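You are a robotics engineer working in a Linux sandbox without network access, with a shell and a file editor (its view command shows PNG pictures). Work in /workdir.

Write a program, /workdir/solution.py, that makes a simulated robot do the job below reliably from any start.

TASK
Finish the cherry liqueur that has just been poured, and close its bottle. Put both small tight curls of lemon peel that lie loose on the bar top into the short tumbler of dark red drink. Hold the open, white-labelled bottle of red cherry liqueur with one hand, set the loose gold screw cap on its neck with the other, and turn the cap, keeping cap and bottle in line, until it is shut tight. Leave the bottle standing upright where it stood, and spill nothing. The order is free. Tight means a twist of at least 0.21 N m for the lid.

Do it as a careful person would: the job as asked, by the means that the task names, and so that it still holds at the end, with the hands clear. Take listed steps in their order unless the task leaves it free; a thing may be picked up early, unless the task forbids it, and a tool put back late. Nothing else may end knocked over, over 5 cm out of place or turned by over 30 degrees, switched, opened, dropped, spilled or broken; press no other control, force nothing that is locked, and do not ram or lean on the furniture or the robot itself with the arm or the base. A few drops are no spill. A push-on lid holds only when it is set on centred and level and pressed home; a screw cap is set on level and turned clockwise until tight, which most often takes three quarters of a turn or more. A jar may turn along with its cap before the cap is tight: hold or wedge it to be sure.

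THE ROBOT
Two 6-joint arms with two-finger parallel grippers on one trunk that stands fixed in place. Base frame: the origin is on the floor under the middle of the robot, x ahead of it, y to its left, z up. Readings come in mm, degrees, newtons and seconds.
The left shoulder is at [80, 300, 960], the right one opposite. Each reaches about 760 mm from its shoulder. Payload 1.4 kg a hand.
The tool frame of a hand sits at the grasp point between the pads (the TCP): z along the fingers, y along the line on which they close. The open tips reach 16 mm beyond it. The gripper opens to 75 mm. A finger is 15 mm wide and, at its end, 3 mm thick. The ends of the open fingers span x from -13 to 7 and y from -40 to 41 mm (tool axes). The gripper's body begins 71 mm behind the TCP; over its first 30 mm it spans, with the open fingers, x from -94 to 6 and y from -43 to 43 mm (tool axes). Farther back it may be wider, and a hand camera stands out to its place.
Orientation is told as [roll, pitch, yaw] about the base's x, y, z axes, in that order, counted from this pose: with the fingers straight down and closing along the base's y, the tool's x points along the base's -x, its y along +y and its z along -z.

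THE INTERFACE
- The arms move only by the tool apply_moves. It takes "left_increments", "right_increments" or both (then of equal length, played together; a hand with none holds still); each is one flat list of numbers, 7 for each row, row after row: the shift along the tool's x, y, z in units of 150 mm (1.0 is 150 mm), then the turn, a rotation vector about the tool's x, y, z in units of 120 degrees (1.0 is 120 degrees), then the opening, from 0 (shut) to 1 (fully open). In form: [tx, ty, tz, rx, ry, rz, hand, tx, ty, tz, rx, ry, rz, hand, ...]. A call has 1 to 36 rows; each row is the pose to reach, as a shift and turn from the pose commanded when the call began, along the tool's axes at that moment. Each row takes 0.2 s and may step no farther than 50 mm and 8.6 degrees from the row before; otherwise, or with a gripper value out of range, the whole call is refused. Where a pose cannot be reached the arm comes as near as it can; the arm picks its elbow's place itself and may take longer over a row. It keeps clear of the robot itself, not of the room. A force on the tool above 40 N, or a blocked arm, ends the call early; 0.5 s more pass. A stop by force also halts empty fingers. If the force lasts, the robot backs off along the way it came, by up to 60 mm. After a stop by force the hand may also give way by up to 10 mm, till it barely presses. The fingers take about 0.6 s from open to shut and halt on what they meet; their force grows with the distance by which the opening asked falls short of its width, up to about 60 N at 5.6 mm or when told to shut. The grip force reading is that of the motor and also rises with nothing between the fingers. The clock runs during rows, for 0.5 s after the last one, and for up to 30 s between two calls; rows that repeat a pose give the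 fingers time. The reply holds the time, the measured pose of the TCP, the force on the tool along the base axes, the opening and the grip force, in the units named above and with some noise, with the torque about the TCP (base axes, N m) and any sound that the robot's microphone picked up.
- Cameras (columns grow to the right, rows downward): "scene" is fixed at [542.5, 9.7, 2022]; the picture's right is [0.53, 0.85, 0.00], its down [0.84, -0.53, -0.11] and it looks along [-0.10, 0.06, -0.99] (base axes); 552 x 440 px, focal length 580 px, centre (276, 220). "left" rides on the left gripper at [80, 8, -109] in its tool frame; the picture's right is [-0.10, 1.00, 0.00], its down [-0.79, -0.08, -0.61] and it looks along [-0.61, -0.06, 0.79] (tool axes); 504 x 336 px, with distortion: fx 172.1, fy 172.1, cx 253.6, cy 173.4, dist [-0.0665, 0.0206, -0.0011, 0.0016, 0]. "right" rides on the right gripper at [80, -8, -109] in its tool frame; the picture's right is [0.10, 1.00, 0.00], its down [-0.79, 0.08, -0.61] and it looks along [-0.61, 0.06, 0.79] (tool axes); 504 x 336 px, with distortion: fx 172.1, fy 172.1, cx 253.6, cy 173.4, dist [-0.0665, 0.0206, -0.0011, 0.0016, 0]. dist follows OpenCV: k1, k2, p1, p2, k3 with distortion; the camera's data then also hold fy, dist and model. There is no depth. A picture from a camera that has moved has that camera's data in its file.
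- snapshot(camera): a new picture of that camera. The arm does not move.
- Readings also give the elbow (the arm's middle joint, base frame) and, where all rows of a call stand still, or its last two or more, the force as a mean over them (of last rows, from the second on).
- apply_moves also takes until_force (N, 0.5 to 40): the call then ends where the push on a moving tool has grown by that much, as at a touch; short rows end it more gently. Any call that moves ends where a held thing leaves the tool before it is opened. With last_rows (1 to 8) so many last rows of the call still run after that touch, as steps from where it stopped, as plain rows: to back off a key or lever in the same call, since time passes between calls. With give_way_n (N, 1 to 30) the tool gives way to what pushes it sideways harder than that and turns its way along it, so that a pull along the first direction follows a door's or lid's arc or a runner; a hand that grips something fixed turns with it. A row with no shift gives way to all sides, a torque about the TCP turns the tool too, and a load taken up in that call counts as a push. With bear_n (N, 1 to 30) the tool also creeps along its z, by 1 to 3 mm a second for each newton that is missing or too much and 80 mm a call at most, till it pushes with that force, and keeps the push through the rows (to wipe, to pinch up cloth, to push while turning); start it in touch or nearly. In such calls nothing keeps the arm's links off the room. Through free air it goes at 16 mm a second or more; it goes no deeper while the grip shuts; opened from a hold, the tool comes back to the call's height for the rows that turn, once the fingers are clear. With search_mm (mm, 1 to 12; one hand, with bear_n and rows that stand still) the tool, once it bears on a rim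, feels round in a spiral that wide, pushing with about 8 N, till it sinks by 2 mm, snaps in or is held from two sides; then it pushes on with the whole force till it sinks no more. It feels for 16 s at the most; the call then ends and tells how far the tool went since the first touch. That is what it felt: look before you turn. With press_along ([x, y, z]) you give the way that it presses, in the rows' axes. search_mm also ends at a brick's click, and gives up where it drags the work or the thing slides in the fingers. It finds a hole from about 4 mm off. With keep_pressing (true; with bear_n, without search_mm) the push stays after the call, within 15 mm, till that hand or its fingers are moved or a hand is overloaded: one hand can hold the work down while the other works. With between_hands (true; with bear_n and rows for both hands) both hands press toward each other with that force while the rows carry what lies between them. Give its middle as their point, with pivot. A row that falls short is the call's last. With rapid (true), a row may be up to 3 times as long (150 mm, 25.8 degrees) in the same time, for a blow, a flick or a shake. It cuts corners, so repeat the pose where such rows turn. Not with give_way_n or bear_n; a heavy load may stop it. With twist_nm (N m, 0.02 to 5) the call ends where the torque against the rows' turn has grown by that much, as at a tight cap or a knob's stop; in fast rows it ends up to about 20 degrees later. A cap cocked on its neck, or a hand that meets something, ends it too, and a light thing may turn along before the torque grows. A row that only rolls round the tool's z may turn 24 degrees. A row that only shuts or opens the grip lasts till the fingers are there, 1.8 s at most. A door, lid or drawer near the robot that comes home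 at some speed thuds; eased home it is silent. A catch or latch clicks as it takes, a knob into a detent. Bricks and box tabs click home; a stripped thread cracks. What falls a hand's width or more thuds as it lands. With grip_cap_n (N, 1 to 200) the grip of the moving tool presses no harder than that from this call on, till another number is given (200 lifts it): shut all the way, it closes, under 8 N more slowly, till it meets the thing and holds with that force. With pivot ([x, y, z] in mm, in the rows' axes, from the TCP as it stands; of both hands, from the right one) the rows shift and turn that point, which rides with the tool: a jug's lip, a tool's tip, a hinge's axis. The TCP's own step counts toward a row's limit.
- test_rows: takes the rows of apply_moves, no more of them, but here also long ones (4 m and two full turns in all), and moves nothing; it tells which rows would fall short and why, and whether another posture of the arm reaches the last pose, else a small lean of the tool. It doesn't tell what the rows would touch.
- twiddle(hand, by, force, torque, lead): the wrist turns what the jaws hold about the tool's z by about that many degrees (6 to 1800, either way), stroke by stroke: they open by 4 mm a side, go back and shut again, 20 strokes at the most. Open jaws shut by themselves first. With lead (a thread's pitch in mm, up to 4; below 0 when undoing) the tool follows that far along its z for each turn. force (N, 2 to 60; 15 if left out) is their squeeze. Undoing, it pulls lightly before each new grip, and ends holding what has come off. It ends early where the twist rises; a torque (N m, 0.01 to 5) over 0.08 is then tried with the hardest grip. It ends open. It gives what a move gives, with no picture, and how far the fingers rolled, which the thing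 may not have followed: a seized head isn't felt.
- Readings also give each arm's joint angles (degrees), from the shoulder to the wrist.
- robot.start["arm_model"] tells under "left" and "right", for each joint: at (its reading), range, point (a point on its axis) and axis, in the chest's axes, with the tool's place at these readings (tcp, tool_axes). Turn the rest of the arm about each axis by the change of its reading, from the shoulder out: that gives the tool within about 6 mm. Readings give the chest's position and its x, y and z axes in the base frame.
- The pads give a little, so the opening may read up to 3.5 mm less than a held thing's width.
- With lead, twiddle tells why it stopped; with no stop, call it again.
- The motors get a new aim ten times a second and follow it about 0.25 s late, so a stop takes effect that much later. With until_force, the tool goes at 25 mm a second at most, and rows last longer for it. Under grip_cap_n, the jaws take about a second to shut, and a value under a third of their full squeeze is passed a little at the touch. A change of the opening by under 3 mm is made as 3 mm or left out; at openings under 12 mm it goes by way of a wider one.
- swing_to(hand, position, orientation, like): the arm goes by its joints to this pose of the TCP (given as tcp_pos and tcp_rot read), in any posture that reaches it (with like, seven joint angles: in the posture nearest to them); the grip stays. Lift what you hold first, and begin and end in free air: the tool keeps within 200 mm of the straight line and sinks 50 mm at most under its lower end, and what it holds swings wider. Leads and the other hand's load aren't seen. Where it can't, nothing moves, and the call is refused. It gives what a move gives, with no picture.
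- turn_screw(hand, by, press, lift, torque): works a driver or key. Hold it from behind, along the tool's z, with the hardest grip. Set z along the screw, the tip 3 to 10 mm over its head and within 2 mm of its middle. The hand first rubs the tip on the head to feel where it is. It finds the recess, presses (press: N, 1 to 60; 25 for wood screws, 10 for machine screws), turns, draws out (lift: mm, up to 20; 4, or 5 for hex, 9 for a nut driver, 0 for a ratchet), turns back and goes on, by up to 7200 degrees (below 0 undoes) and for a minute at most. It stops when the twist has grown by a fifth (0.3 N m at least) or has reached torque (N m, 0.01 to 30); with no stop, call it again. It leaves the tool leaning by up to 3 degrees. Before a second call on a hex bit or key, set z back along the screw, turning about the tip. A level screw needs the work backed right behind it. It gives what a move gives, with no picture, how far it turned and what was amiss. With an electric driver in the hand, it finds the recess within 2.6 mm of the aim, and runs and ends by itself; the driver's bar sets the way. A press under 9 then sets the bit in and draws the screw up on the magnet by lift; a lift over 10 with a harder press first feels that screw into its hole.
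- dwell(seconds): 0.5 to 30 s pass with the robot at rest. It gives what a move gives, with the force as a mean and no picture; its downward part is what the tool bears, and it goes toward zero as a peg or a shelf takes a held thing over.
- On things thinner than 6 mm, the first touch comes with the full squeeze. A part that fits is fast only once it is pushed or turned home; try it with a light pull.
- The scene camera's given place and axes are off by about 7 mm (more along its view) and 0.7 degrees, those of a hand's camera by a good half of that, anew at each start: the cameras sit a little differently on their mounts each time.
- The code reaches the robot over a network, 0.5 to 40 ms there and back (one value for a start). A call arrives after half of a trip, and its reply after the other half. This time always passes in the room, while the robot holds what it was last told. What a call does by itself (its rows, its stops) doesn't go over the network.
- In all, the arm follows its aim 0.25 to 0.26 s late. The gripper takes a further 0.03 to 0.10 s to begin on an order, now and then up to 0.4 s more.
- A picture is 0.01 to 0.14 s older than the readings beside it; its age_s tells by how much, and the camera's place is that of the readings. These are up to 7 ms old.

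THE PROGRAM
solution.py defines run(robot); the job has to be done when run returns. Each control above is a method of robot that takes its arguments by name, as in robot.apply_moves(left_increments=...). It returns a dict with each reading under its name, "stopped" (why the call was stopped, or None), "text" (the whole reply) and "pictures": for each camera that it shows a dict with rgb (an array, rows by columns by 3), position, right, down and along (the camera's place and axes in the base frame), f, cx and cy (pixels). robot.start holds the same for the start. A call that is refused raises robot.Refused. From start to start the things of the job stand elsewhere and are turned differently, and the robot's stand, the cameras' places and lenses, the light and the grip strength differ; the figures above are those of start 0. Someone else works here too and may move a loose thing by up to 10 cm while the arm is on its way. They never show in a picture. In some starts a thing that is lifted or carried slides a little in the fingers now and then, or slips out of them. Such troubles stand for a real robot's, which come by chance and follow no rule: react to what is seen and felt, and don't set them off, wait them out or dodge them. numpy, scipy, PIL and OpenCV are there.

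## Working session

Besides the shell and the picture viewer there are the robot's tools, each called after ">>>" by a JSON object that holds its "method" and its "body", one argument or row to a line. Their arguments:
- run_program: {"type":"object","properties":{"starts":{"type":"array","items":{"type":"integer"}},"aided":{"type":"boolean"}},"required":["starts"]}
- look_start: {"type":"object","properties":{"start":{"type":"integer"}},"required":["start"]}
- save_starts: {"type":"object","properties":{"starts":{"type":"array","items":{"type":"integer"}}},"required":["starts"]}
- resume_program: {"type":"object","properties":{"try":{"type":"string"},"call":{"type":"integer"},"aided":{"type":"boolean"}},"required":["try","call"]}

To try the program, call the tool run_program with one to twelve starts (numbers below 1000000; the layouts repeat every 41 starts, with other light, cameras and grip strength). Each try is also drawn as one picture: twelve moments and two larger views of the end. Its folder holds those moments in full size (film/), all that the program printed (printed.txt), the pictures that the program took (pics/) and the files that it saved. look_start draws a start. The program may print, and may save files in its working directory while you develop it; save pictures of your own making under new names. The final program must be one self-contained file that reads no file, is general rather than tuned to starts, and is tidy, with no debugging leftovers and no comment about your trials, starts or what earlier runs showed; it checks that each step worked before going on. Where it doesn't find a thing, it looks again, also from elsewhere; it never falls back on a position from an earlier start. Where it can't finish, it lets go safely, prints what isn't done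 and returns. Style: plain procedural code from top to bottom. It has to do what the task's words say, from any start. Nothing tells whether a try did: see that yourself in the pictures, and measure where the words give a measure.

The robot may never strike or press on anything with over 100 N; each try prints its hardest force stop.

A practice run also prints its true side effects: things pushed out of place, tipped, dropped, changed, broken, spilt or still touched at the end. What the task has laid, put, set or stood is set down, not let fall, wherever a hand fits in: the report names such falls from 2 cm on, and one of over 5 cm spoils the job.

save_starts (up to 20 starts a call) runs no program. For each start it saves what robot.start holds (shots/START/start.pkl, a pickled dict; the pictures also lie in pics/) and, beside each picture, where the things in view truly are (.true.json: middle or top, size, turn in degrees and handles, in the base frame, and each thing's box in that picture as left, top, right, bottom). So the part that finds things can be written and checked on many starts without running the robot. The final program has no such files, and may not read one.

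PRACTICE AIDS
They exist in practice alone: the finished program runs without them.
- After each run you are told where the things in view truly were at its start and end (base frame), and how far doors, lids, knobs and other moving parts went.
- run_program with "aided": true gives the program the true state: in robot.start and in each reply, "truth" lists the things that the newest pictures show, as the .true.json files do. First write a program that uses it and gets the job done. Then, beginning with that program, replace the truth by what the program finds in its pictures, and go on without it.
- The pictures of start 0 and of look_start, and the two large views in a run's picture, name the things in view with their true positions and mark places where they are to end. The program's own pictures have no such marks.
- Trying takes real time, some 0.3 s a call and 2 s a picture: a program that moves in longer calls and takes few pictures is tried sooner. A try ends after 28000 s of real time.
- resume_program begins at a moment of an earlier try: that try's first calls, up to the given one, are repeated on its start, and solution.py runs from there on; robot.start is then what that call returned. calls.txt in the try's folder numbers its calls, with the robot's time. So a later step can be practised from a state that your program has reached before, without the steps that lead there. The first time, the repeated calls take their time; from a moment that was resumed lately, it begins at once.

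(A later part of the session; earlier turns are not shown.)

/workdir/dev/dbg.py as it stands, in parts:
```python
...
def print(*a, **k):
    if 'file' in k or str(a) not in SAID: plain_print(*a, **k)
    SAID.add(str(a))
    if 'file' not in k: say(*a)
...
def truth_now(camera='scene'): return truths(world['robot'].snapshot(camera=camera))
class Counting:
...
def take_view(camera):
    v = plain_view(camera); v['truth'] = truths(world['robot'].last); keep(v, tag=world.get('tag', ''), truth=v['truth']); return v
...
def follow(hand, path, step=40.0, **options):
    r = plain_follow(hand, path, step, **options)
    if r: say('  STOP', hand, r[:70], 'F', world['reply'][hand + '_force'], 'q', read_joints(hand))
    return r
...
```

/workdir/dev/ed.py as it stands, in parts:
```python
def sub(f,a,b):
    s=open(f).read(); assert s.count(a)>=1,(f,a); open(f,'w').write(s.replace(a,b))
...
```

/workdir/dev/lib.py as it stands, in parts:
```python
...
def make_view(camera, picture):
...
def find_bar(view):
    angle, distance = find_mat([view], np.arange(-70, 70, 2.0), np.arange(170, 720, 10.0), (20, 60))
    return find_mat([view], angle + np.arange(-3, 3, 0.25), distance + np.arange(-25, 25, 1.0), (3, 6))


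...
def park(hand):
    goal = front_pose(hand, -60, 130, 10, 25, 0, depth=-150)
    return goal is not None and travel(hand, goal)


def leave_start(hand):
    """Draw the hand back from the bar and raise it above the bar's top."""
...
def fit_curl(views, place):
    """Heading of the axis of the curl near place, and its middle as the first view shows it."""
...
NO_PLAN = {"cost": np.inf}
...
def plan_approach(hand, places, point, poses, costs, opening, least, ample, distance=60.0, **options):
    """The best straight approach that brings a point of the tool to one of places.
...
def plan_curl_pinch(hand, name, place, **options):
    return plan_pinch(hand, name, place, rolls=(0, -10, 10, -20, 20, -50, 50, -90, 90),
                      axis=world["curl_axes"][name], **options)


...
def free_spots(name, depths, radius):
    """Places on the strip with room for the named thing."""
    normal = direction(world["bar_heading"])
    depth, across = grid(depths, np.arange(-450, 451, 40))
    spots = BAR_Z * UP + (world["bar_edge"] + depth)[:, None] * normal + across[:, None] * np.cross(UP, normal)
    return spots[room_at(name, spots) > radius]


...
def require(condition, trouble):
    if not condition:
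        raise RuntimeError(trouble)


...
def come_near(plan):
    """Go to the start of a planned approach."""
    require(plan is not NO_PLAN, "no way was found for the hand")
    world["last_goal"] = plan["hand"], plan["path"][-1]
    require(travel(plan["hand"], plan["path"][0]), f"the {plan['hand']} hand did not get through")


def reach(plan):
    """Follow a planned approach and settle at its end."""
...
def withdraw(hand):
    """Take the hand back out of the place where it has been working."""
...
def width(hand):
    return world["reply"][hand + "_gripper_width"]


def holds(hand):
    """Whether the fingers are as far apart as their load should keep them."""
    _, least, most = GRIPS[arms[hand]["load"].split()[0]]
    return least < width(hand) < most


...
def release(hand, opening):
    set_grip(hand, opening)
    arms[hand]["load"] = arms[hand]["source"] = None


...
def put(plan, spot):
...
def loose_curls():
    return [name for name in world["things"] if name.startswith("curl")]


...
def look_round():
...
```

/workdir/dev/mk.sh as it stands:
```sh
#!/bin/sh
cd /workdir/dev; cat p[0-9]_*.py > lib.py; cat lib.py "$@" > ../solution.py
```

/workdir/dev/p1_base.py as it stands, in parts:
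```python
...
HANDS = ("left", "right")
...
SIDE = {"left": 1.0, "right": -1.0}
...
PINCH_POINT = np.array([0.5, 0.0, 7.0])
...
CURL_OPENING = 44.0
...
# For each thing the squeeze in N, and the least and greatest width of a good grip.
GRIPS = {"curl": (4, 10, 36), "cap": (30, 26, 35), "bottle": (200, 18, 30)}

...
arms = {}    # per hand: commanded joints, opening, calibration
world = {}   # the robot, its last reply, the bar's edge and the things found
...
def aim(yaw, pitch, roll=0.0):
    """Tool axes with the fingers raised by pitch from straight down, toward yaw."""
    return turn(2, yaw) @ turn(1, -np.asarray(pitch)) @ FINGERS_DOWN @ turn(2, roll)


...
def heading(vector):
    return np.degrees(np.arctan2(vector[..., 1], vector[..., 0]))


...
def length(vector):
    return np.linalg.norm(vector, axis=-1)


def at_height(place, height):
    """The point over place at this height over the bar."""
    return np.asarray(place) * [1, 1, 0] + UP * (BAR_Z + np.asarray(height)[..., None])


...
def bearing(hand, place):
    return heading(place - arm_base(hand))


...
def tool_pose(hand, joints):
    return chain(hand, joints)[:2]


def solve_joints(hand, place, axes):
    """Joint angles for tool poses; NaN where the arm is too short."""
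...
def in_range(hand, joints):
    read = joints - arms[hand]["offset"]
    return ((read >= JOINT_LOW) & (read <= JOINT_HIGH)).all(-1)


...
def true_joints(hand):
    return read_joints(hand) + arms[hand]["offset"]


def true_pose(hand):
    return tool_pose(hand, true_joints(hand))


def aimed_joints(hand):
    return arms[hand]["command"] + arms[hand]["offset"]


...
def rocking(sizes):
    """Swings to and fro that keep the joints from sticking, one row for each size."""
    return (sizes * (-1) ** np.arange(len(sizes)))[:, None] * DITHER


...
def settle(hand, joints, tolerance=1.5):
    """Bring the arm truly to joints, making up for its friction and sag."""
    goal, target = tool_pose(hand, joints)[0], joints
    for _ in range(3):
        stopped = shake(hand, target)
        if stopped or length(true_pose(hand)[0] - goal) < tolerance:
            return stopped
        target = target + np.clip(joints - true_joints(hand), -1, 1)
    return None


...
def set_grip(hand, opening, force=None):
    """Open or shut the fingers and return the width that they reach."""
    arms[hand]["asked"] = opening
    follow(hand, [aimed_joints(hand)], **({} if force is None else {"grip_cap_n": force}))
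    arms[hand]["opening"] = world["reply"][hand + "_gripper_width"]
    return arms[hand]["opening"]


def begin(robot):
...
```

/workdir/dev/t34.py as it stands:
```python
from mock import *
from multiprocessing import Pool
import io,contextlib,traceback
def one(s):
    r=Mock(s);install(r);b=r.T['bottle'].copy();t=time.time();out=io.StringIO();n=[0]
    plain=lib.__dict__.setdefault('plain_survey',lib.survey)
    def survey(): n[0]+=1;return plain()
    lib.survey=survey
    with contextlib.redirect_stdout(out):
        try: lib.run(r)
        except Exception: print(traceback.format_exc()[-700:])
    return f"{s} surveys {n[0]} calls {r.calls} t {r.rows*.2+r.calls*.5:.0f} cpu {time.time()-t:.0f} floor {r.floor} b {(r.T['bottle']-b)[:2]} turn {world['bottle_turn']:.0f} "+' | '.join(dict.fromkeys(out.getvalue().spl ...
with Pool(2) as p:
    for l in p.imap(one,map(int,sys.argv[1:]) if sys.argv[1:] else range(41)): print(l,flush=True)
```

```bash
cd /workdir/dev; cat p6_*.py p8_*.py
```

```text
# --------------------------------------------------------------- grip planning

NO_PLAN = {"cost": np.inf}


def cheapest(plans):
    return min(plans, key=lambda plan: plan["cost"], default=NO_PLAN)


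def plan_approach(hand, places, point, poses, costs, opening, least, ample, distance=60.0, **options):
    """The best straight approach that brings a point of the tool to one of places.

    poses holds the candidates' yaw, pitch, roll and the slope that the hand comes down on.
    """
    yaw, pitch, roll, slope = np.broadcast_arrays(*poses)
    axes = aim(yaw, pitch, roll)
    back = (turn(2, yaw) @ turn(1, slope))[..., 0] * -distance
    steps = np.linspace(1, 0, 4)[:, None] * back[:, None]
    paths = solve_joints(hand, (places - axes @ point)[:, None] + steps, axes[:, None])
    strain = np.maximum(42 - paths[..., 2], 0) + np.maximum(np.abs(paths[..., 4] - 90) - 60, 0)
    best, cost = choose(hand, paths, costs + 0.3 * strain.max(-1), opening, least, ample, **options)
    if best is None:
        return NO_PLAN
    return {"cost": cost, "hand": hand, "path": paths[best], "opening": opening,
            "yaw": yaw[best], "pitch": pitch[best], "roll": roll[best]}


def plan_pinch(hand, name, place, pitches=range(5, 81, 5), rolls=(0,), axis=None, ignore=(), **options):
    """A fingertip grip on a curl or the cap at place; axis is the heading of a curl's axis."""
    swing, pitch, roll, slope = grid(range(-90, 91, 6), pitches, rolls, (90, 45))
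    yaw = bearing(hand, place) + swing
    closing = aim(yaw, pitch, roll)[..., 1]
    tilt = np.degrees(np.arcsin(np.abs(closing[:, 2])))
    costs = 0.06 * np.abs(swing) + 0.15 * np.abs(pitch - 25) + 0.05 * np.abs(roll) + tilt + 3 * (slope < 90)
    if axis is not None:
        costs += np.interp((axis - heading(closing)) % 180, *CURL_GRIP_COST.T)
    height, opening = (CAP_HEIGHT / 2, CAP_OPENING) if name == "cap" else (CURL_RADIUS, CURL_OPENING)
    level = tilt < 10
    return plan_approach(hand, at_height(place, height), PINCH_POINT,
                         (yaw[level], pitch[level], roll[level], slope[level]), costs[level],
                         opening, 2, 16, ignore=("bar", name, *ignore), **options)


def plan_curl_pinch(hand, name, place, **options):
    return plan_pinch(hand, name, place, rolls=(0, -10, 10, -20, 20, -50, 50, -90, 90),
                      axis=world["curl_axes"][name], **options)


def plan_side_grip(hand, place, pitch, **options):
    """A grip on the standing cap from the side, as needed to turn it on the neck."""
    swing, slope = grid(range(-70, 71, 10), (45, 75, 20))
    return plan_approach(hand, at_height(place, CAP_HEIGHT / 2), CAP_POINT,
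                         (bearing(hand, place) + swing, pitch, 0, slope),
                         0.06 * np.abs(swing) + 0.05 * np.abs(slope - 45), CAP_OPENING, 6, 16,
                         ignore=("bar", "cap"), **options)


def plan_release(hand, opening, **options):
    """The lowest pose in the tumbler's mouth at which the fingers can let go of a curl."""
    tumbler = world["things"]["tumbler"]
    swing, pitch, height, ahead, slope = grid(range(-60, 61, 15), range(5, 96, 10), range(50, 121, 7),
                                              (-10, 0, 10), (90, 45))
    yaw = bearing(hand, tumbler) + swing
    places = at_height(tumbler + ahead[:, None] * direction(yaw), height)
    costs = 0.3 * (height - 50) + 0.05 * np.abs(swing) + 0.3 * np.abs(ahead) + 2 * (slope < 90)
    return plan_approach(hand, places, PINCH_POINT, (yaw, pitch, 0, slope), costs, opening, 7, 11, **options)


def free_spots(name, depths, radius):
    """Places on the strip with room for the named thing."""
    normal = direction(world["bar_heading"])
    depth, across = grid(depths, np.arange(-450, 451, 40))
    spots = BAR_Z * UP + (world["bar_edge"] + depth)[:, None] * normal + across[:, None] * np.cross(UP, normal)
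    return spots[room_at(name, spots) > radius]


def room_at(name, spots):
    """Distance from spots to the nearest other thing."""
    gaps = [length((spots - place)[..., :2]) - (40 if other in ("bottle", "tumbler") else CAP_RADIUS)
            for other, place in world["things"].items() if other != name]
    return np.min(gaps, axis=0)


def plan_relay(name, depths, plan_next, things=None):
    """How to move a small thing to a spot where plan_next(spot) finds a grip on it."""
    place = world["things"][name]
    picks = [plan_pinch(hand, name, place, [pitch], things=things) for hand in HANDS for pitch in (15, 25, 35, 45)]
    if name != "cap":
        picks += [plan_curl_pinch(hand, name, place) for hand in HANDS]
    spots = free_spots(name, depths, 45)
    spots = sorted(((plan_next(spot)["cost"] + 0.02 * length(spot - place), spot) for spot in spots),
                   key=lambda pair: pair[0])
    best = NO_PLAN
    for cost, spot in spots:
        for pick in picks:
            if cost + pick["cost"] < best["cost"]:
                pitches = [pick["pitch"]] if name == "cap" else range(5, 81, 5)
                put = plan_pinch(pick["hand"], name, spot, pitches, things=things)
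                best = cheapest([best, {**pick, "cost": cost + pick["cost"] + put["cost"], "spot": spot}])
    return best


def plan_neck_grip(hand, place, yaws, costs, **options):
    yaw, pitch = grid(yaws, (100, 108, 92))
    things = {**world["things"], "bottle": place}
    return plan_approach(hand, at_height(place, NECK_GRIP_HEIGHT), NECK_POINT, (yaw, pitch, 0, 0),
                         np.repeat(costs, 3) + 0.2 * np.abs(pitch - 100), NECK_OPENING, 6, 12,
                         distance=70.0, things=things, **options)


def carry_way(start, end, bulge, share):
    """Places at each share of the way from start to end, which bows out sideways by bulge."""
    aside = bulge * direction(heading(end - start) + 90)
    return start + share[:, None] * (end - start) + np.sin(np.pi * share)[:, None] * aside


def carry_line(hand, places, yaws, pitch, lift):
    """Joints for the gripped neck with the bottle over each of places."""
    axes = aim(yaws, pitch)
    return solve_joints(hand, at_height(places, NECK_GRIP_HEIGHT + lift) - axes @ NECK_POINT, axes)


def plan_carry(hand, spot, twist):
    """How to move the bottle to spot, turning it by about twist."""
    place, share = world["things"]["bottle"], np.linspace(0, 1, 20)
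    ways = {bulge: carry_way(place, spot, bulge, share) for bulge in (0, 25, -25, 50, -50, 80, -80)}
    ways = {bulge: way for bulge, way in ways.items()
            if room_at("bottle", way).min() > min(55, room_at("bottle", way[[0, -1]]).min() - 1)
            and depth_on_bar(way).min() > min(45, depth_on_bar(way[[0, -1]]).min() - 1)
            and depth_on_bar(way).max() < max(STRIP_DEPTH - 40, depth_on_bar(way[[0, -1]]).max() + 1)}
    best = NO_PLAN
    for swing in (0, -15, 15, -30, 30, -45, 45) if ways else ():
        yaw = bearing(hand, place) + swing
        grip = plan_neck_grip(hand, place, [yaw], [0.1 * abs(swing)])
        if grip["cost"] >= best["cost"]:
            continue
        changes = np.arange(-60.0, 61, 10)
        put = plan_neck_grip(hand, spot, yaw + twist + changes, 0.25 * np.abs(changes))
        if grip["cost"] + put["cost"] < best["cost"]:
            lines = [carry_line(hand, way, yaw + share * (put["yaw"] - yaw), grip["pitch"], 20) for way in ways.values()]
            index, cost = choose(hand, np.array(lines), 0.15 * np.abs(list(ways)), 25, 10, 20, ignore=("bottle",))
            if index is not None:
                best = cheapest([best, {**grip, "cost": grip["cost"] + put["cost"] + cost,
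                                        "end_yaw": put["yaw"], "bulge": list(ways)[index]}])
    return best


def turning_poses(hand, place, yaws, pitch, height, point=CAP_POINT):
    axes = aim(yaws, pitch)
    return solve_joints(hand, at_height(place, height) - axes @ point, axes)


def plan_strokes(hand, place, pitch, partner):
    """The widest run of yaws, from high to low, through which the hand can turn the cap on the neck."""
    yaws = bearing(hand, place) + np.arange(90.0, -91, -5)
    poses = turning_poses(hand, place, yaws, pitch, SEATED_HEIGHT)
    hovers = turning_poses(hand, place, yaws, pitch, HOVER_HEIGHT)
    good = in_range(hand, poses) & in_range(hand, hovers) & (np.abs(poses[:, 4] - 90) < 70)
    things = {**world["things"], "bottle": place}
    good[good] = clearance(hand, poses[good], CAP_OPENING, things=things, partner=partner) >= 3
    runs = np.split(yaws, np.flatnonzero(np.diff(good)) + 1)[int(not good[0])::2]
    return max(runs, key=len, default=yaws[:0])


def plan_station(turner, place):
    """How the other hand holds the bottle at place while the turner screws the cap on."""
    holder = OTHER[turner]
    away = np.arange(-30.0, 61, 10)
    hold = plan_neck_grip(holder, place, bearing(holder, place) - SIDE[holder] * away,
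                          0.15 * np.abs(away - 40), ignore=(turner,))
    if hold is NO_PLAN:
        return NO_PLAN
    plans = []
    for pitch in (72, 80):
        yaws = plan_strokes(turner, place, pitch, hold["path"][-1])
        if len(yaws) >= 7:
            cost = hold["cost"] + 500 / min(5 * len(yaws), 90) + 0.2 * (80 - pitch)
            plans.append({"cost": cost, "turner": turner, "hold": hold, "pitch": pitch, "place": place,
                          "yaws": yaws[:19]})
    return cheapest(plans)


def plan_cap_fetch(station):
    """The turner's side grip on the cap, or else the move that brings the cap within such a grip."""
    things = {**world["things"], "bottle": station["place"]}

    def side_grip(place):
        holder = station["hold"]["hand"]
        if SIDE[holder] * (bearing(holder, place) - bearing(holder, station["place"])) > 0:
            return NO_PLAN
        return plan_side_grip(station["turner"], place, station["pitch"], things=things,
                              partner=station["hold"]["path"][-1])

    direct = side_grip(world["things"]["cap"]) if "cap" in world["things"] else {"cost": 0}
    return direct if direct is not NO_PLAN else plan_relay("cap", (55,), side_grip, things)


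def plan_capping():
    """Where to cap the bottle and with which hands; it is moved only if that helps much."""
    place = world["things"]["bottle"]
    stations = []
    for spot in [place, *free_spots("bottle", (50, 85, 120, 160), 60)]:
        effort = 0 if spot is place else 25 + 0.03 * length(spot - place)
        stations += [{**station, "cost": station["cost"] + effort}
                     for station in (plan_station(turner, spot) for turner in HANDS) if station is not NO_PLAN]
    best = NO_PLAN
    for station in sorted(stations, key=lambda plan: plan["cost"]):
        if station["cost"] + 8 >= best["cost"]:
            break
        carry = {"cost": 0}
        if station["place"] is not place:
            carry = cheapest([plan_carry(hand, station["place"], 0) for hand in HANDS])
        if station["cost"] + 0.3 * carry["cost"] < best["cost"]:
            cost = station["cost"] + 0.3 * carry["cost"] + 0.5 * plan_cap_fetch(station)["cost"]
            best = cheapest([best, {**station, "cost": cost, "carry": carry}])
    return best


# ------------------------------------------------------------ picking, placing

def move(hand, path, step=40.0):
    stopped = follow(hand, path, step)
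    require(not stopped, f"the {hand} hand was stopped: {stopped}")


def come_near(plan):
    """Go to the start of a planned approach."""
    require(plan is not NO_PLAN, "no way was found for the hand")
    world["last_goal"] = plan["hand"], plan["path"][-1]
    require(travel(plan["hand"], plan["path"][0]), f"the {plan['hand']} hand did not get through")


def reach(plan):
    """Follow a planned approach and settle at its end."""
    come_near(plan)
    hand = plan["hand"]
    arms[hand]["way_out"] = tool_pose(hand, plan["path"][0])[0]
    move(hand, plan["path"], step=12)
    require(not settle(hand, plan["path"][-1]), f"the {hand} hand met something")


def withdraw(hand):
    """Take the hand back out of the place where it has been working."""
    goal, arms[hand]["way_out"] = arms[hand]["way_out"], None
    if goal is not None:
        path = straight(hand, goal)
        path = path[np.logical_and.accumulate(in_range(hand, path))]
        if len(path):
            follow(hand, path, step=15)


def leave_neck(hand):
    """Open the fingers that hold the neck, or the cap on it, and draw them straight back."""
    release(hand, NECK_OPENING)
    place, axes = tool_pose(hand, aimed_joints(hand))
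    arms[hand]["way_out"] = place - 65 * direction(heading(axes[:, 2]))
    withdraw(hand)


def width(hand):
    return world["reply"][hand + "_gripper_width"]


def holds(hand):
    """Whether the fingers are as far apart as their load should keep them."""
    _, least, most = GRIPS[arms[hand]["load"].split()[0]]
    return least < width(hand) < most


def grasp(hand, name, force=None):
    arms[hand]["load"] = name
    set_grip(hand, 0, force or GRIPS[name.split()[0]][0])
    require(holds(hand), f"the fingers missed the {name}")


def release(hand, opening):
    set_grip(hand, opening)
    arms[hand]["load"] = arms[hand]["source"] = None


def pick(hand, name, planner):
    """Take up a curl or the cap as planner(place) finds best, going by a last look from close by."""
    plan = planner(world["things"][name])
    require(plan is not NO_PLAN, f"the {name} is out of reach")
    set_grip(hand, plan["opening"])
    if plan["pitch"] < 60:
        come_near(plan)
    else:
        goal = plan_look(hand, name, plan["yaw"])
        require(goal is not None and travel(hand, goal), f"there is no room to look at the {name}")
    world["tag"] = "near " + name
    place = locate(name, take_view(hand))
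    require(place is not None, f"the {name} is no longer where it was")
    places, axes = tool_pose(hand, plan["path"])
    path = solve_joints(hand, places + place - world["things"][name], axes)
    world["things"][name] = place
    if in_range(hand, path).all():
        plan = {**plan, "path": path}
    else:
        plan = cheapest([planner(place), {**plan, "cost": 1000}])
    reach(plan)
    grasp(hand, name)
    note(hand, "held " + name)
    arms[hand]["source"] = plan, world["things"].pop(name)
    withdraw(hand)
    require(holds(hand), f"the {name} slipped out of the fingers")


def put(plan, spot):
    reach(plan)
    hand = plan["hand"]
    name = arms[hand]["load"]
    require(holds(hand), f"the {name} slipped out of the fingers")
    release(hand, plan["opening"])
    world["things"][name] = spot
    withdraw(hand)


def relay(plan, name):
    """Move a small thing to the planned spot, where it is easier to take."""
    hand = plan["hand"]
    park(OTHER[hand])
    if name == "cap":
        pick(hand, name, lambda place: plan_pinch(hand, name, place, [plan["pitch"]]))
        put(plan_pinch(hand, name, plan["spot"], [plan["pitch"]]), plan["spot"])
    else:
        pick(hand, name, lambda place: plan_curl_pinch(hand, name, place))
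        put(plan_pinch(hand, name, plan["spot"]), plan["spot"])


def let_go():
    """Put back what the hands still carry, open them and draw them out of the work."""
    for hand in sorted(HANDS, key=lambda hand: arms[hand]["load"] == "bottle"):
        arm = arms[hand]
        if arm["load"] and arm["source"] and holds(hand):
            withdraw(hand)
            put(*arm["source"])
        elif arm["load"] and not arm["source"] and true_pose(hand)[0][2] > BAR_Z + 150:
            leave_neck(hand)
        else:
            if arm["load"]:
                release(hand, CURL_OPENING)
            withdraw(hand)


# ------------------------------------------------------------------ the curls

def loose_curls():
    return [name for name in world["things"] if name.startswith("curl")]


def plan_curl(name):
    """The pinch on a curl by a hand that also reaches the tumbler, or else a move to a better spot."""
    releases = {hand: plan_release(hand, 34, ignore=(OTHER[hand],))["cost"] for hand in HANDS}

    def best_pinch(place):
        pinches = [plan_curl_pinch(hand, name, place, ignore=(OTHER[hand],)) for hand in HANDS if releases[hand] < np.inf]
        return cheapest([{**pinch, "cost": pinch["cost"] + releases[pinch["hand"]]}
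                         for pinch in pinches if pinch is not NO_PLAN])

    direct = best_pinch(world["things"][name])
    return direct if direct is not NO_PLAN else plan_relay(name, (60, 110), best_pinch)


def add_curl(hand, name):
    park(OTHER[hand])
    pick(hand, name, lambda place: plan_curl_pinch(hand, name, place))
    plan = plan_release(hand, width(hand) + 10)
    come_near(plan)
    confirm("tumbler")
    require(holds(hand), "the curl slipped out of the fingers")
    world["curls_added"] += 1
    reach(plan)
    note(hand, "in tumbler")
    release(hand, plan["opening"])
    shake(hand, aimed_joints(hand))
    withdraw(hand)
    note(hand, "released")


def add_curls():
    require(loose_curls(), "a curl is not in sight")
    while loose_curls():
        plan = cheapest([{**plan_curl(name), "name": name} for name in loose_curls()])
        require(plan["cost"] < np.inf, "a curl is out of reach")
        if "spot" in plan:
            return relay(plan, plan["name"])
        add_curl(plan["hand"], plan["name"])


# ----------------------------------------------------------------- the bottle

def take_neck(plan):
    require(plan is not NO_PLAN, "the bottle cannot be held")
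    hand = plan["hand"]
    park(OTHER[hand])
    set_grip(hand, NECK_OPENING)
    come_near(plan)
    confirm("bottle")
    reach(plan)
    grasp(hand, "bottle")


def carry_bottle(spot, twist):
    """Lift the bottle a little and stand it on spot, turned by about twist.

    The soft arm is aimed as much higher as the weight pulls it down. It must not come
    to rest so far from its aim, so the whole way is one call.
    """
    start = world["things"]["bottle"]
    plan = cheapest([plan_carry(hand, spot, twist) for hand in HANDS])
    take_neck(plan)
    hand, yaws = plan["hand"], (plan["yaw"], plan["end_yaw"])
    if world["home"] is None:
        world["home"] = start
    rows = np.arange(1, 35)
    borne = np.clip(np.minimum(rows, 34 - rows) / 6, 0, 1)
    share = np.clip((rows - 7) / 19, 0, 1)
    line = carry_line(hand, carry_way(start, spot, plan["bulge"], share), np.interp(share, (0, 1), yaws),
                      plan["pitch"] + CARRY_TILT * borne, CARRY_LIFT * borne)
    trim = aimed_joints(hand) - plan["path"][-1]
    move(hand, line + trim + sag(hand, line, BOTTLE_WEIGHT * borne[:, None]) + rocking(0.5 * borne), step=45)
    require(holds(hand), "the bottle slipped out of the fingers")
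    shake(hand, aimed_joints(hand))
    world["things"]["bottle"] = spot
    world["bottle_turn"] += yaws[1] - yaws[0]
    leave_neck(hand)


def return_bottle():
    carry_bottle(world["home"], -world["bottle_turn"])
```

```bash
cd /workdir/dev; cat p9_*.py dbg.py e15.py d.sh m.sh ed.py
```

```text
# -------------------------------------------------------------------- the cap

def cap_middle(hand):
    place, axes = true_pose(hand)
    return place + axes @ CAP_POINT


def seat_cap(hand, neck, yaw, pitch):
    """Lower the cap onto the rim and feel round in a spiral till it sinks. Returns the neck's place."""
    def pose(place, height):
        return turning_poses(hand, place, yaw, pitch, height)

    require(not settle(hand, pose(neck, RIM_HEIGHT + 8), 1.0), "the cap met something")
    trim = aimed_joints(hand) - pose(neck, RIM_HEIGHT + 8)
    move(hand, pose(neck, RIM_HEIGHT + np.linspace(8, -11, 20)) + trim + rocking(np.full(20, 0.6)))
    for part in np.arange(1, 181).reshape(-1, 12) / 36:
        if cap_middle(hand)[2] < BAR_Z + RIM_HEIGHT - 3.5:
            break
        spiral = neck + (3.6 * np.sqrt(part) + 1.2 * part)[:, None] * direction(560 * part ** 0.75)
        move(hand, pose(spiral, RIM_HEIGHT - 11 - 2 * part) + trim + rocking(np.full(12, 0.6)))
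    require(cap_middle(hand)[2] < BAR_Z + RIM_HEIGHT - 3.5, "the cap did not find the neck")
    for _ in range(3):
        shake(hand, pose(neck, SEATED_HEIGHT - 6) + trim)
        neck = at_height(cap_middle(hand), 0)
    require(holds(hand) and abs(cap_middle(hand)[2] - BAR_Z - SEATED_HEIGHT) < 5, "the cap does not sit on the neck")
    arms[hand]["source"] = None
    return neck


def twist_between(turner):
    """The clockwise twist that the turner puts on the cap and the other hand bears."""
    reply = world["reply"]
    return (reply[turner + "_moment"][2] - reply[OTHER[turner] + "_moment"][2]) / 2


def tighten_cap(hand, neck, yaws, pitch):
    """Turn the cap stroke by stroke, till it has withstood the full twist in two grips running."""
    def pose(yaw, height):
        return turning_poses(hand, neck, yaw, pitch, height)

    free, tight_grips, turned = [], 0, 0.0
    while tight_grips < 2:
        require(turned < 1000, "the cap turns without getting tight")
        release(hand, CAP_OPENING - 8)
        move(hand, pose(np.linspace(heading(true_pose(hand)[1][:, 2]), yaws[0], 8), SEATED_HEIGHT))
        settle(hand, pose(yaws[0], SEATED_HEIGHT - 1))
        trim = aimed_joints(hand) - pose(yaws[0], SEATED_HEIGHT - 1)
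        grasp(hand, "cap", force=200)
        hard = 0
        for yaw in np.arange(yaws[0] - 10, yaws[-1] - 1, -10):
            move(hand, pose(np.linspace(yaw + 10, yaw, 4)[1:], SEATED_HEIGHT - 4) + trim)
            require(holds(hand) and holds(OTHER[hand]), "a hand lost its hold")
            turned += 10
            if len(free) < 6:
                free.append(twist_between(hand))
            twist = twist_between(hand) - np.median(free)
            hard = hard + 1 + (twist > 1.4 * TIGHT_TWIST) if twist > TIGHT_TWIST else 0
            trace(hand, turned)
            if hard >= 2:
                break
        tight_grips = tight_grips + 1 if hard >= 2 else 0
    world["tight"] = True


def screw_cap_on(station):
    """Hold the bottle where it stands, and with the other hand set the cap on and screw it down."""
    turner, holder, pitch = station["turner"], OTHER[station["turner"]], station["pitch"]
    take_neck(station["hold"])
    neck, yaws = station["place"], station["yaws"]
    if "cap" in world["things"]:
        pick(turner, "cap", lambda place: plan_side_grip(turner, place, pitch))
        yaw, slope = grid(yaws, (60, 30, 10))
        plan = plan_approach(turner, at_height(neck, HOVER_HEIGHT), CAP_POINT, (yaw, pitch, 0, slope),
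                             0.05 * np.abs(yaw - bearing(turner, neck)) - 0.04 * slope, 32, 5, 12, distance=50.0)
        reach(plan)
        note(turner, "hover")
        require(holds(turner), "the cap slipped out of the fingers")
        neck = seat_cap(turner, neck, plan["yaw"], pitch)
    else:
        reach(plan_approach(turner, at_height(neck, SEATED_HEIGHT), CAP_POINT, (yaws, pitch, 0, 0),
                            np.abs(yaws - np.median(yaws)), CAP_OPENING, 3, 3))
    tighten_cap(turner, neck, yaws, pitch)
    leave_neck(turner)
    leave_neck(holder)


def close_bottle():
    require("cap" in world["things"] or world["capped"], "the cap is not in sight")
    station = plan_capping()
    require(station is not NO_PLAN, "no way was found to cap the bottle")
    if station["place"] is not world["things"]["bottle"]:
        return carry_bottle(station["place"], 0)
    fetch = plan_cap_fetch(station)
    if "spot" in fetch:
        relay(fetch, "cap")
    screw_cap_on(station)


# -------------------------------------------------------------------- the job

def look_round():
    for hand in HANDS:
        park(hand)
        set_grip(hand, FULL_OPENING)
    views = survey()
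    if not world["calibrated"]:
        learn_cameras(views)
    find_things(views)


def undone():
    """The steps that are still to do by the last look round, each with what is amiss."""
    steps = {}
    if loose_curls() or world["curls_added"] < 2:
        steps[add_curls] = "the curls are not both in the drink"
    if not (world["capped"] and world["tight"]):
        steps[close_bottle] = "the cap is not on tight"
    if world["home"] is not None and length(world["things"]["bottle"] - world["home"]) > 20:
        steps[return_bottle] = "the bottle is not back in its place"
    return steps


def attempt(step):
    """Run a step and tell whether it went through; if not, note the pose at which it failed."""
    world["last_goal"] = None
    try:
        step()
        return True
    except (RuntimeError, ValueError, world["robot"].Refused) as trouble:
        print("Trouble:", trouble)
        if world["last_goal"] is not None:
            hand, pose = world["last_goal"]
            arms[hand]["setbacks"].append(pose)
        return False


def run(robot):
    begin(robot)
    world["bar_heading"], world["bar_edge"] = find_bar(make_view("scene", robot.start["pictures"]["scene"]))
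    for hand in HANDS:
        leave_start(hand)
    tried = []
    for _ in range(MOST_ROUNDS):
        if attempt(let_go) and attempt(look_round):
            steps = [step for step in undone() if tried.count(step) < MOST_TRIES]
            if not steps:
                break
            tried.append(steps[0])
            attempt(steps[0])
    attempt(let_go)
    print("Not done: " + "; ".join(undone().values()) if undone() else "Done.")


# ======== DEBUG
import pickle, time
np.set_printoptions(suppress=True, precision=1, linewidth=220)
NAMES = {'liqueur bottle': 'bottle', 'tumbler': 'tumbler', 'lid': 'cap', 'lemon twist': 'curl'}
LOG = []; CALLS = [0]; LAST = {}; DETAIL = open('detail.txt', 'w')
def say(*a): print(f"[{CALLS[0]} {world['reply']['clock']:.0f}]", *a, file=DETAIL, flush=True)
plain_print = print
SAID = set()
def print(*a, **k):
    if 'file' in k or str(a) not in SAID: plain_print(*a, **k)
    SAID.add(str(a))
    if 'file' not in k: say(*a)
def truths(r):
    T = {}
    for x in r.get('truth', []):
        if x['name'] in NAMES: T.setdefault(NAMES[x['name']], []).append(np.array(x['centre'] + [x['yaw'], x['tilt']]))
    return T
def truth_now(camera='scene'): return truths(world['robot'].snapshot(camera=camera))
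class Counting:
    def __init__(s, robot): s.robot = robot; s.start = robot.start; s.Refused = robot.Refused; s.last = None
    def apply_moves(s, **k): CALLS[0] += 1; return s.robot.apply_moves(**k)
    def dwell(s, **k): CALLS[0] += 1; return s.robot.dwell(**k)
    def snapshot(s, **k):
        CALLS[0] += 1; s.last = s.robot.snapshot(**k)
        for n, L in truths(s.last).items():
            for t in L:
                old = LAST.setdefault(n, [])
                if not old or min(length((t - o)[:3]) + 0.5 * abs(t[4] - o[4]) for o in old) > 5:
                    say('   TRUTH', n, t); old.append(t)
        return s.last
def keep(view, **k):
    v = {a: b for a, b in view.items() if a in ('camera', 'lens', 'distortion', 'place', 'axes', 'arms', 'openings', 'mount')}
    v['rgb'] = view['rgb'].astype(np.uint8)
    v['state'] = pickle.dumps((arms, {a: b for a, b in world.items() if a not in ('robot', 'reply')}))
    v.update(k, call=CALLS[0])
    with open('log.pkl', 'ab') as f: pickle.dump(v, f)
plain_view = take_view
def take_view(camera):
    v = plain_view(camera); v['truth'] = truths(world['robot'].last); keep(v, tag=world.get('tag', ''), truth=v['truth']); return v
def tagged(f, tag):
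    def g(*a, **k):
        world['tag'] = tag(*a); say(world['tag'])
        try: return f(*a, **k)
        finally: world['tag'] = ''
    return g
survey = tagged(survey, lambda *a: 'survey'); confirm = tagged(confirm, lambda n: 'confirm ' + n)
note = tagged(lambda hand, tag: take_view(hand), lambda h, t: t)
def nearest(name, p):
    T = LAST.get(name.split()[0], [])
    return (p - min(T[-9:], key=lambda t: length((t[:3] - p)[:2]))[:3])[:2] if T and p is not None else p
plain_locate = locate
def locate(name, view, *a):
    p = plain_locate(name, view, *a); say('  locate', name, view['camera'], 'err', nearest(name, p), 'old', nearest(name, world['things'][name])); return p
plain_find = find_things
def find_things(views):
    plain_find(views); say('  found', {n: nearest(n, p).round().tolist() for n, p in world['things'].items()}, 'capped', world['capped'])
plain_evidence = glass_evidence
def glass_evidence(name, views, place):
    if len(views) == 3: say('  evidence', name, ['%.2f' % plain_evidence(name, [v], place) for v in views])
    return plain_evidence(name, views, place)
plain_grasp = grasp
def grasp(hand, name, **k):
    try: plain_grasp(hand, name, **k)
    finally: say('  grasp', name, hand, 'w', width(hand), 'F', world['reply'][hand + '_gripper_force'], 'tcp', true_pose(hand)[0])
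plain_follow = follow
def follow(hand, path, step=40.0, **options):
    r = plain_follow(hand, path, step, **options)
    if r: say('  STOP', hand, r[:70], 'F', world['reply'][hand + '_force'], 'q', read_joints(hand))
    return r
plain_settle = settle; plain_shake = shake; ERRS = []
def shake(hand, joints):
    r = plain_shake(hand, joints); ERRS.append((joints, true_joints(hand))); return r
def settle(hand, joints, *a):
    ERRS.clear(); r = plain_settle(hand, joints, *a); g = tool_pose(hand, joints)[0]
    say('    settle', hand, 'q', joints.round(), *[tool_pose(hand, q)[0] - g for _, q in ERRS])
    with open('settle.pkl', 'ab') as f: pickle.dump((hand, joints, list(ERRS)), f)
    return r
plain_seat = seat_cap
def seat_cap(hand, neck, *a):
    c = CALLS[0]; n = plain_seat(hand, neck, *a); say('  seated', CALLS[0] - c, 'calls, shift', n - neck, 'height', cap_middle(hand)[2] - 920); note(hand, 'seated'); return n
def trace(hand, turned):
    r = world['reply']; say('    turn', turned, 'M %.2f %.2f' % (r[hand + '_moment'][2], r[OTHER[hand] + '_moment'][2]), width(hand), cap_middle(hand))
plain_run = run; MOST_TRIES = 4
def run(robot): plain_run(Counting(robot))
def resume(robot, run, call):
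    f = open(f'/workdir/runs/{run}/log.pkl', 'rb')
    while True:
        v = pickle.load(f)
        if v['call'] == call: break
    a, w = pickle.loads(v['state']); arms.update(a); world.update(w, robot=Counting(robot)); CALLS[0] = call; world['reply'] = world['robot'].dwell(seconds=0.5)
def run(robot):
    begin(Counting(robot))
    world["bar_heading"], world["bar_edge"] = find_bar(make_view("scene", robot.start["pictures"]["scene"]))
    for hand in HANDS: leave_start(hand)
    look_round()
    rnd = np.random.default_rng(int(world['bar_edge'] + world['things']['bottle'][1]))
    trials = [(rel, p, 0) for rel in range(0, 180, 10) for p in (28, 48)]; GRIPS['curl'] = (3, 6, 36); RES = {}
    rnd.shuffle(trials); trials = [tuple(t) for t in trials]
    hand = 'right'
    spots = free_spots('x', (110, 140), 70); homes = sorted(spots, key=lambda s: length(s - [470, -200, 920]))
    home = homes[0]; print('home', home)
    globals()['note'] = lambda *a: None
    def planner(place, axis, rel, p, t):
        yaw, roll = grid(bearing(hand, place) + np.arange(-85, 86, 3), np.arange(-90, 91, 5) if t else [0]); c = aim(yaw, p, roll)[..., 1]
        miss = np.abs((axis - heading(c) - rel + 90) % 180 - 90) + np.abs(np.degrees(np.arcsin(np.abs(c[:, 2]))) - t)
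        k = miss < 5
        if not k.any(): return NO_PLAN
        return plan_approach(hand, at_height(place, 8), PINCH_POINT, (yaw[k], p, roll[k], 90), miss[k], CURL_OPENING, 2, 8, ignore=('bar', 'curl 1'))
    for n in range(48):
        if not trials: break
        T = truth_now(hand).get('curl', []); T = [t for t in T if 900 < t[2] < 940] or [t for t in truth_now().get('curl', []) if 900 < t[2] < 940]
        if not T: park(hand); continue
        t = min(T, key=lambda t: length(t[:3] - home)); place = at_height(t[:3], 0)
        for k in loose_curls(): del world['things'][k]
        world['things']['curl 1'] = place; world['curl_axes']['curl 1'] = t[3]
        plan = NO_PLAN
        for trial in trials:
            plan = planner(place, t[3], *trial)
            if plan is not NO_PLAN: trials.remove(trial); break
        else: trial = None; plan = plan_pinch(hand, 'curl 1', place, axis=t[3])
        if plan is NO_PLAN: print('lost', t); break
        try:
            pick(plan, 'curl 1'); w = width(hand)
            follow(hand, aimed_joints(hand) + rocking(np.full(8, 3.))); require(holds(hand), 'shaken out')
            u = min(truth_now(hand)['curl'], key=lambda u: -u[2]); p, R = true_pose(hand)
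            if trial: RES[trial] = '%.0f(%d,%d)' % (width(hand), *((u[:3] - p) @ R)[[0, 2]])
            yaw = bearing(hand, home) + np.arange(-70, 71, 10.)
            put(plan_approach(hand, at_height(home, 10), PINCH_POINT, (yaw, 30, 0, 90), rnd.uniform(0, 30, len(yaw)), CURL_OPENING, 2, 8, ignore=('bar',)), home)
        except RuntimeError as e:
            release(hand, CURL_OPENING); withdraw(hand)
            RES[trial or (999, n, 0)] = 'FAIL' + str(e)[4:14] + str([int(length(u[:3] - t[:3])) for u in truth_now(hand).get('curl', [])])
    print('left', trials); print(*[f'{k[0]}/{k[1]}:{v}' for k, v in sorted(RES.items())])
grep -v -E "turn|settle|survey$|near [a-z]|confirm|held [cb]|released|in tumbler|TRUTH cap .* 1012" ../runs/$1/detail.txt | cut -c1-${2:-170}
python t34.py "$@" 2>&1 | cut -c1-220 | awk '{ if ($0 !~ /turn -?[0-9]+ Done.$/ || $11>0 || $9>15) print; else n++ } END {print n, "plain"}'
def sub(f,a,b):
    s=open(f).read(); assert s.count(a)>=1,(f,a); open(f,'w').write(s.replace(a,b))
def block(f,a,b,new):
    s=open(f).read();i=s.index(a);j=s.index(b,i) if b else len(s);open(f,'w').write(s[:i]+new+s[j:])
```

```bash
cd /workdir/dev; cat e17.py; cat mock.py t34.py | head -150; ls ../runs | tail -20; cat logs.py
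```

```text
def run(robot):
    f = open('/workdir/runs/033_start56/log.pkl', 'rb')
    while True:
        v = pickle.load(f)
        if v['tag'] == 'seated': break
    a, w = pickle.loads(v['state']); arms.update(a); world.update(w, robot=Counting(robot)); world['reply'] = world['robot'].dwell(seconds=0.5)
    plain_print(true_pose('right')[0], tool_pose('right', aimed_joints('right'))[0], width('left'), true_pose('left')[0])
    f0 = follow
    def f(h, path, step=40.0, **k):
        r = f0(h, path, step, **k); T = truth_now()
        plain_print(h, 'aim', tool_pose(h, aimed_joints(h))[0], 'at', true_pose(h)[0], T.get('bottle'), world['reply']['text'][:0])
        return r
    globals()['follow'] = f
    leave_neck('right'); park('right')
"""kinematic mock: runs the program's logic with perfect perception"""
import lib,json,pickle,sys,time
from lib import *
from fake import truth,Fake
np.set_printoptions(suppress=True,precision=0,linewidth=200)
AX={}
def layout(s):
    T=truth(s)
    for s2 in (s+41,s+82,s+123):
        try: T+=[x for x in truth(s2) if not any(x['centre']==y['centre'] for y in T)]
        except FileNotFoundError: pass
    dr=[x for x in json.load(open(f'/workdir/shots/{s}/pics/000_scene.true.json'))['things'] if 'drawer' in x['name']]
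    edge=np.array(dr[0]['handles'][0])@-np.array(dr[0]['axis'])+25;R={};k=1
    for x in T:
        n={'liqueur bottle':'bottle','tumbler':'tumbler','lid':'cap','lemon twist':'curl'}.get(x['name'])
        if n=='curl': n+=' %d'%k;k+=1;AX[n]=x['yaw']
        if n=='cap' and x['centre'][2]>940: continue
        if n: R[n]=np.array(x['centre'],float)
    if 'cap' not in R: R['cap']=np.array([edge+120,250,931])
    R['bottle'][2]=920+190
    return 45.0 if s==25 else 0.0,edge,R
class Mock(Fake):
    Refused=ValueError
    def __init__(s,n):
        Fake.__init__(s,n);s.head,s.edge,s.T=layout(n);s.held={};s.gap=(99,'');s.twist=0;s.floor=0
    def apply_moves(s,left_increments=None,right_increments=None,**k):
        h='left' if left_increments is not None else 'right';inc=np.reshape(left_increments or right_increments,(-1,7))
        assert len(inc)<=36 and np.isfinite(inc).all()
        d=np.diff(np.vstack([np.zeros(7),inc]),axis=0);assert length(d[:,:3]).max()*150<=50 and length(d[:,3:6]).max()*120<=8.7,d
        if getattr(s,'lift',0): s.r=dict(s.r);s.r[s.lh+'_tcp_pos']=s.r[s.lh+'_tcp_pos']-[0,0,s.lift];s.lift=0
        s.lh=h;n0=len(s.log);R0=true_pose(h)[1];r=Fake.apply_moves(s,left_increments,right_increments);r['text']='';r['stopped']=None;r['clock']=s.rows*.2+s.calls*.5;r.setdefault('left_moment',np.zeros(3));r.setdefault('right_moment',np.zeros(3))
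        Q=np.array([q for _,q in s.log[n0:]]);assert ((Q>JOINT_LOW-4)&(Q<JOINT_HIGH+4)).all(),Q.round()
        p,R=tool_pose(h,Q[-1]+flex(Q[-1]));r[h+'_moment']=np.zeros(3)
        if inc[-1,6]>0:
            n=s.held.pop(h,[''])[0]
            if n.startswith('curl'): s.T[n][2]=930
        elif h not in s.held:
            n=min(s.T,key=lambda n:length(s.T[n]-p))
            if length(s.T[n]-p)<15: s.held[h]=n,(s.T[n]-p)@R
        if h in s.held:
            n,o=s.held[h];s.T[n]=p+R@o;r[h+'_gripper_width']={'bottle':24,'cap':31}.get(n,20)
            if n=='cap' and length((s.T[n]-s.T['bottle'])[:2])<8: s.T[n][2]=max(s.T[n][2],920+247)
            s.floor+=int((depth_on_bar(tool_pose(h,Q)[0])<10).sum())
            if n=='cap' and length((s.T[n]-s.T['bottle'])[:2])<5 and s.T[n][2]<920+255:
                s.twist-=heading((R@R0.T)[:,0])
                if s.twist>300 and k.get('twist_nm'): r['stopped']='twist';r['text']='twist'
                r[h+'_moment']=np.array([0,0,.8 if s.twist>300 else .1])
        return r
def install(r):
    def refresh(*a):
        world['things']={n:at_height(p,0) for n,p in r.T.items() if n in('bottle','tumbler') or (p[2]<945 and length((p-r.T['tumbler'])[:2])>40)}
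        world['curl_axes']=dict(AX);world['capped']=r.T['cap'][2]>1100
        world['free_depth']=world['deepest']=max(world['deepest'],*(depth_on_bar(p)+30 for p in world['things'].values()))
    lib.find_bar=lambda v:(r.head,r.edge);lib.learn_cameras=lambda v:None;lib.note=lib.trace=lambda *a:None;lib.find_things=refresh
    lib.cap_middle=lambda h:np.maximum(true_pose(h)[0]+true_pose(h)[1]@CAP_POINT,[-1e4,-1e4,920+249])
    lib.confirm=lambda n:None
    lib.take_view=lambda c:{'camera':c}
    lib.locate=lambda name,*a:world['things'][name]
from mock import *
from multiprocessing import Pool
import io,contextlib,traceback
def one(s):
    r=Mock(s);install(r);b=r.T['bottle'].copy();t=time.time();out=io.StringIO();n=[0]
    plain=lib.__dict__.setdefault('plain_survey',lib.survey)
    def survey(): n[0]+=1;return plain()
    lib.survey=survey
    with contextlib.redirect_stdout(out):
        try: lib.run(r)
        except Exception: print(traceback.format_exc()[-700:])
    return f"{s} surveys {n[0]} calls {r.calls} t {r.rows*.2+r.calls*.5:.0f} cpu {time.time()-t:.0f} floor {r.floor} b {(r.T['bottle']-b)[:2]} turn {world['bottle_turn']:.0f} "+' | '.join(dict.fromkeys(out.getvalue().splitlines()))
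with Pool(2) as p:
    for l in p.imap(one,map(int,sys.argv[1:]) if sys.argv[1:] else range(41)): print(l,flush=True)
030_start14
030_start15
030_start16
030_start17
030_start20
030_start22
030_start23
031_start54
031_start55
031_start56
031_start57
031_start58
031_start61
031_start63
031_start64
032_start56
033_start56
033_start57
034_start56
035_start56
from lib import *
import lib,pickle,glob,sys
np.set_printoptions(suppress=True,precision=1,linewidth=220)
def log(run):
    f=open(glob.glob(f'/workdir/runs/{run}/log.pkl')[0],'rb');L=[]
    while True:
        try: L.append(pickle.load(f))
        except EOFError: return L[0] if isinstance(L[0],list) else L
def restore(v):
    a,w=pickle.loads(v['state'] if isinstance(v['state'],bytes) else pickle.dumps(v['state']));arms.clear();arms.update(a);world.clear();world.update(w)
    v=dict(v);v['rgb']=v['rgb'].astype(np.float32);v['shade']=np.log(v['rgb'].mean(-1)+12);prepare(v);return v
def draw(v,sc=1.5,marks=True,gain=1.0):
    im=cv2.resize(np.clip(v['rgb']*gain,0,255).astype(np.uint8),None,fx=sc,fy=sc,interpolation=cv2.INTER_CUBIC)
    def pts(P,c):
        for p in project(v,P).reshape(-1,2):
            if np.isfinite(p).all(): cv2.circle(im,tuple(((p+.5)*sc-.5).round().astype(int).tolist()),int(sc>2),c,-1)
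    if marks:
      for n,L in v['truth'].items():
        for t in L:
            if n=='tumbler':
                for r,h in ((34,0),(39,92),(32,22)): pts(ring(v,t[:3],r,h,np.arange(0,360,10)),(0,255,0))
            if n=='bottle':
                for r,h in ((36,0),(12.5,253),(12.5,190)): pts(ring(v,t[:3],r,h,np.arange(0,360,15)),(0,255,0))
    if v['camera']!='scene': im=im[::-1,::-1].copy()
    cv2.putText(im,v['tag']+' '+v['camera'],(4,14),0,0.5,(0,255,0),1);return im
def sheet(name,ims,cols):
    H=max(i.shape[0] for i in ims);W=max(i.shape[1] for i in ims)
    ims=[cv2.copyMakeBorder(i,0,H-i.shape[0],0,W-i.shape[1],0) for i in ims]
    while len(ims)%cols: ims.append(ims[0]*0)
    cv2.imwrite('/workdir/pics/'+name+'.png',np.vstack([np.hstack(ims[i:i+cols]) for i in range(0,len(ims),cols)])[...,::-1])
def crop(v,centre,half,sc=5,gain=1.6,marks=True):
    im=draw(v,sc,marks,gain);p=(project(v,centre)+.5)*sc
    if v['camera']!='scene': p=np.array(im.shape[1::-1])-p
    half=np.array(half)*sc
    return cv2.getRectSubPix(im,tuple((2*half).astype(int).tolist()),tuple(p.tolist()))
```

```bash
cd /workdir/dev; python - <<'E'
from ed import *
sub('p1_base.py','target = target + np.clip(joints - true_joints(hand), -1, 1)','target = target + np.clip(0.6 * (joints - true_joints(hand)), -1, 1)')
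sub('p1_base.py','"cap": (30, 26, 35), "bottle": (200, 18, 30)','"cap": (30, 28, 35), "bottle": (200, 18, 34)')
E
cat > e18.py <<'E'
def run(robot):
    begin(Counting(robot))
    world["bar_heading"], world["bar_edge"] = find_bar(make_view("scene", robot.start["pictures"]["scene"]))
    for hand in HANDS: leave_start(hand)
    look_round()
    rnd = np.random.default_rng(int(1000 * (world['bar_edge'] + world['things']['bottle'][1] + 500)))
    GRIPS['curl'] = (4, 6, 36); RES = []
    globals()['keep'] = lambda *a, **k: None
    name = min(loose_curls(), key=lambda n: min(plan_curl_pinch(h, n, world['things'][n])['cost'] for h in HANDS))
    place = world['things'][name]
    hand = min(HANDS, key=lambda h: plan_curl_pinch(h, name, place)['cost'])
    other = [world['things'][n] for n in loose_curls() if n != name]
    home = min(free_spots(name, (110, 140), 80), key=lambda s: length(s - [470, 220 * SIDE[hand], 920]))
    def planner(place, axis, rel, p):
        yaw = bearing(hand, place) + np.arange(-85., 86, 2); c = aim(yaw, p, 0)[..., 1]
        miss = np.abs((axis - heading(c) - rel + 90) % 180 - 90); k = miss < 3
        if not k.any(): return NO_PLAN
        return plan_approach(hand, at_height(place, 8), PINCH_POINT, (yaw[k], p, 0, 90), miss[k], CURL_OPENING, 2, 8, ignore=('bar', name))
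    def find():
        for cam in (hand, 'scene'):
            T = [t for t in truth_now(cam).get('curl', []) if 900 < t[2] < 940 and all(length((t[:3] - o)[:2]) > 15 for o in other)]
            if T: return min(T, key=lambda t: length(t[:3] - home))
    t = None
    for n in range(N_TRIALS):
        t = find()
        if t is None: park(hand); t = find()
        if t is None: break
        place = at_height(t[:3], 0); world['things'][name] = place; world['curl_axes'][name] = t[3]
        for _ in range(30):
            rel, p, mode = draw_trial(rnd)
            plan = planner(place, t[3], rel, p)
            if plan is not NO_PLAN: break
        else: rel = -1; mode = (4,); plan = plan_curl_pinch(hand, name, place)
        if plan is NO_PLAN: print('lost', t); break
        R = dict(rel=rel, pitch=plan['pitch'], mode=mode, t=t, hand=hand, n=n, yaw=plan['yaw']); RES.append(R)
        try:
            set_grip(hand, plan['opening']); come_near(plan); v = take_view(hand)
            R['axis_seen'], spot = fit_curl([v], place); R['seen'] = spot
            P, A = tool_pose(hand, plan['path']); path = solve_joints(hand, P + spot - place, A)
            reach({**plan, 'path': path} if in_range(hand, path).all() else plan)
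            R['pose'] = true_pose(hand); arms[hand]['load'] = name
            R['w'] = [set_grip(hand, 0, f) for f in mode]; R['F'] = world['reply'][hand + '_gripper_force']
            require(holds(hand), 'miss'); withdraw(hand); R['w_up'] = width(hand); require(holds(hand), 'lift')
            follow(hand, aimed_joints(hand) + rocking(np.array([2, 5, 5, 5, 5, 5, 5, 2, 0.]))); R['w_shake'] = width(hand); require(holds(hand), 'shake')
            R['held'] = max(truth_now(hand)['curl'], key=lambda u: u[2]); R['held_pose'] = true_pose(hand)
            yaw = bearing(hand, home) + np.arange(-70, 71, 10.)
            put(plan_approach(hand, at_height(home, 10), PINCH_POINT, (yaw, plan['pitch'], 0, 90), rnd.uniform(0, 30, len(yaw)), CURL_OPENING, 2, 8, ignore=('bar', name)), home)
            R['end'] = 'ok'
        except RuntimeError as e:
            R['end'] = str(e); release(hand, CURL_OPENING); withdraw(hand)
        pickle.dump(RES, open('grips.pkl', 'wb'))
    print(len(RES), 'trials')
N_TRIALS = 45
def draw_trial(rnd):
    return rnd.choice([0, 15, 30, 45, 55, 65, 75, 85, 95, 105, 115, 135, 155, 167]), rnd.choice([15, 30, 47]), [(4,), (1, 4)][rnd.integers(2)]
E
sh mk.sh dbg.py e18.py
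```

```text
(no output)
```

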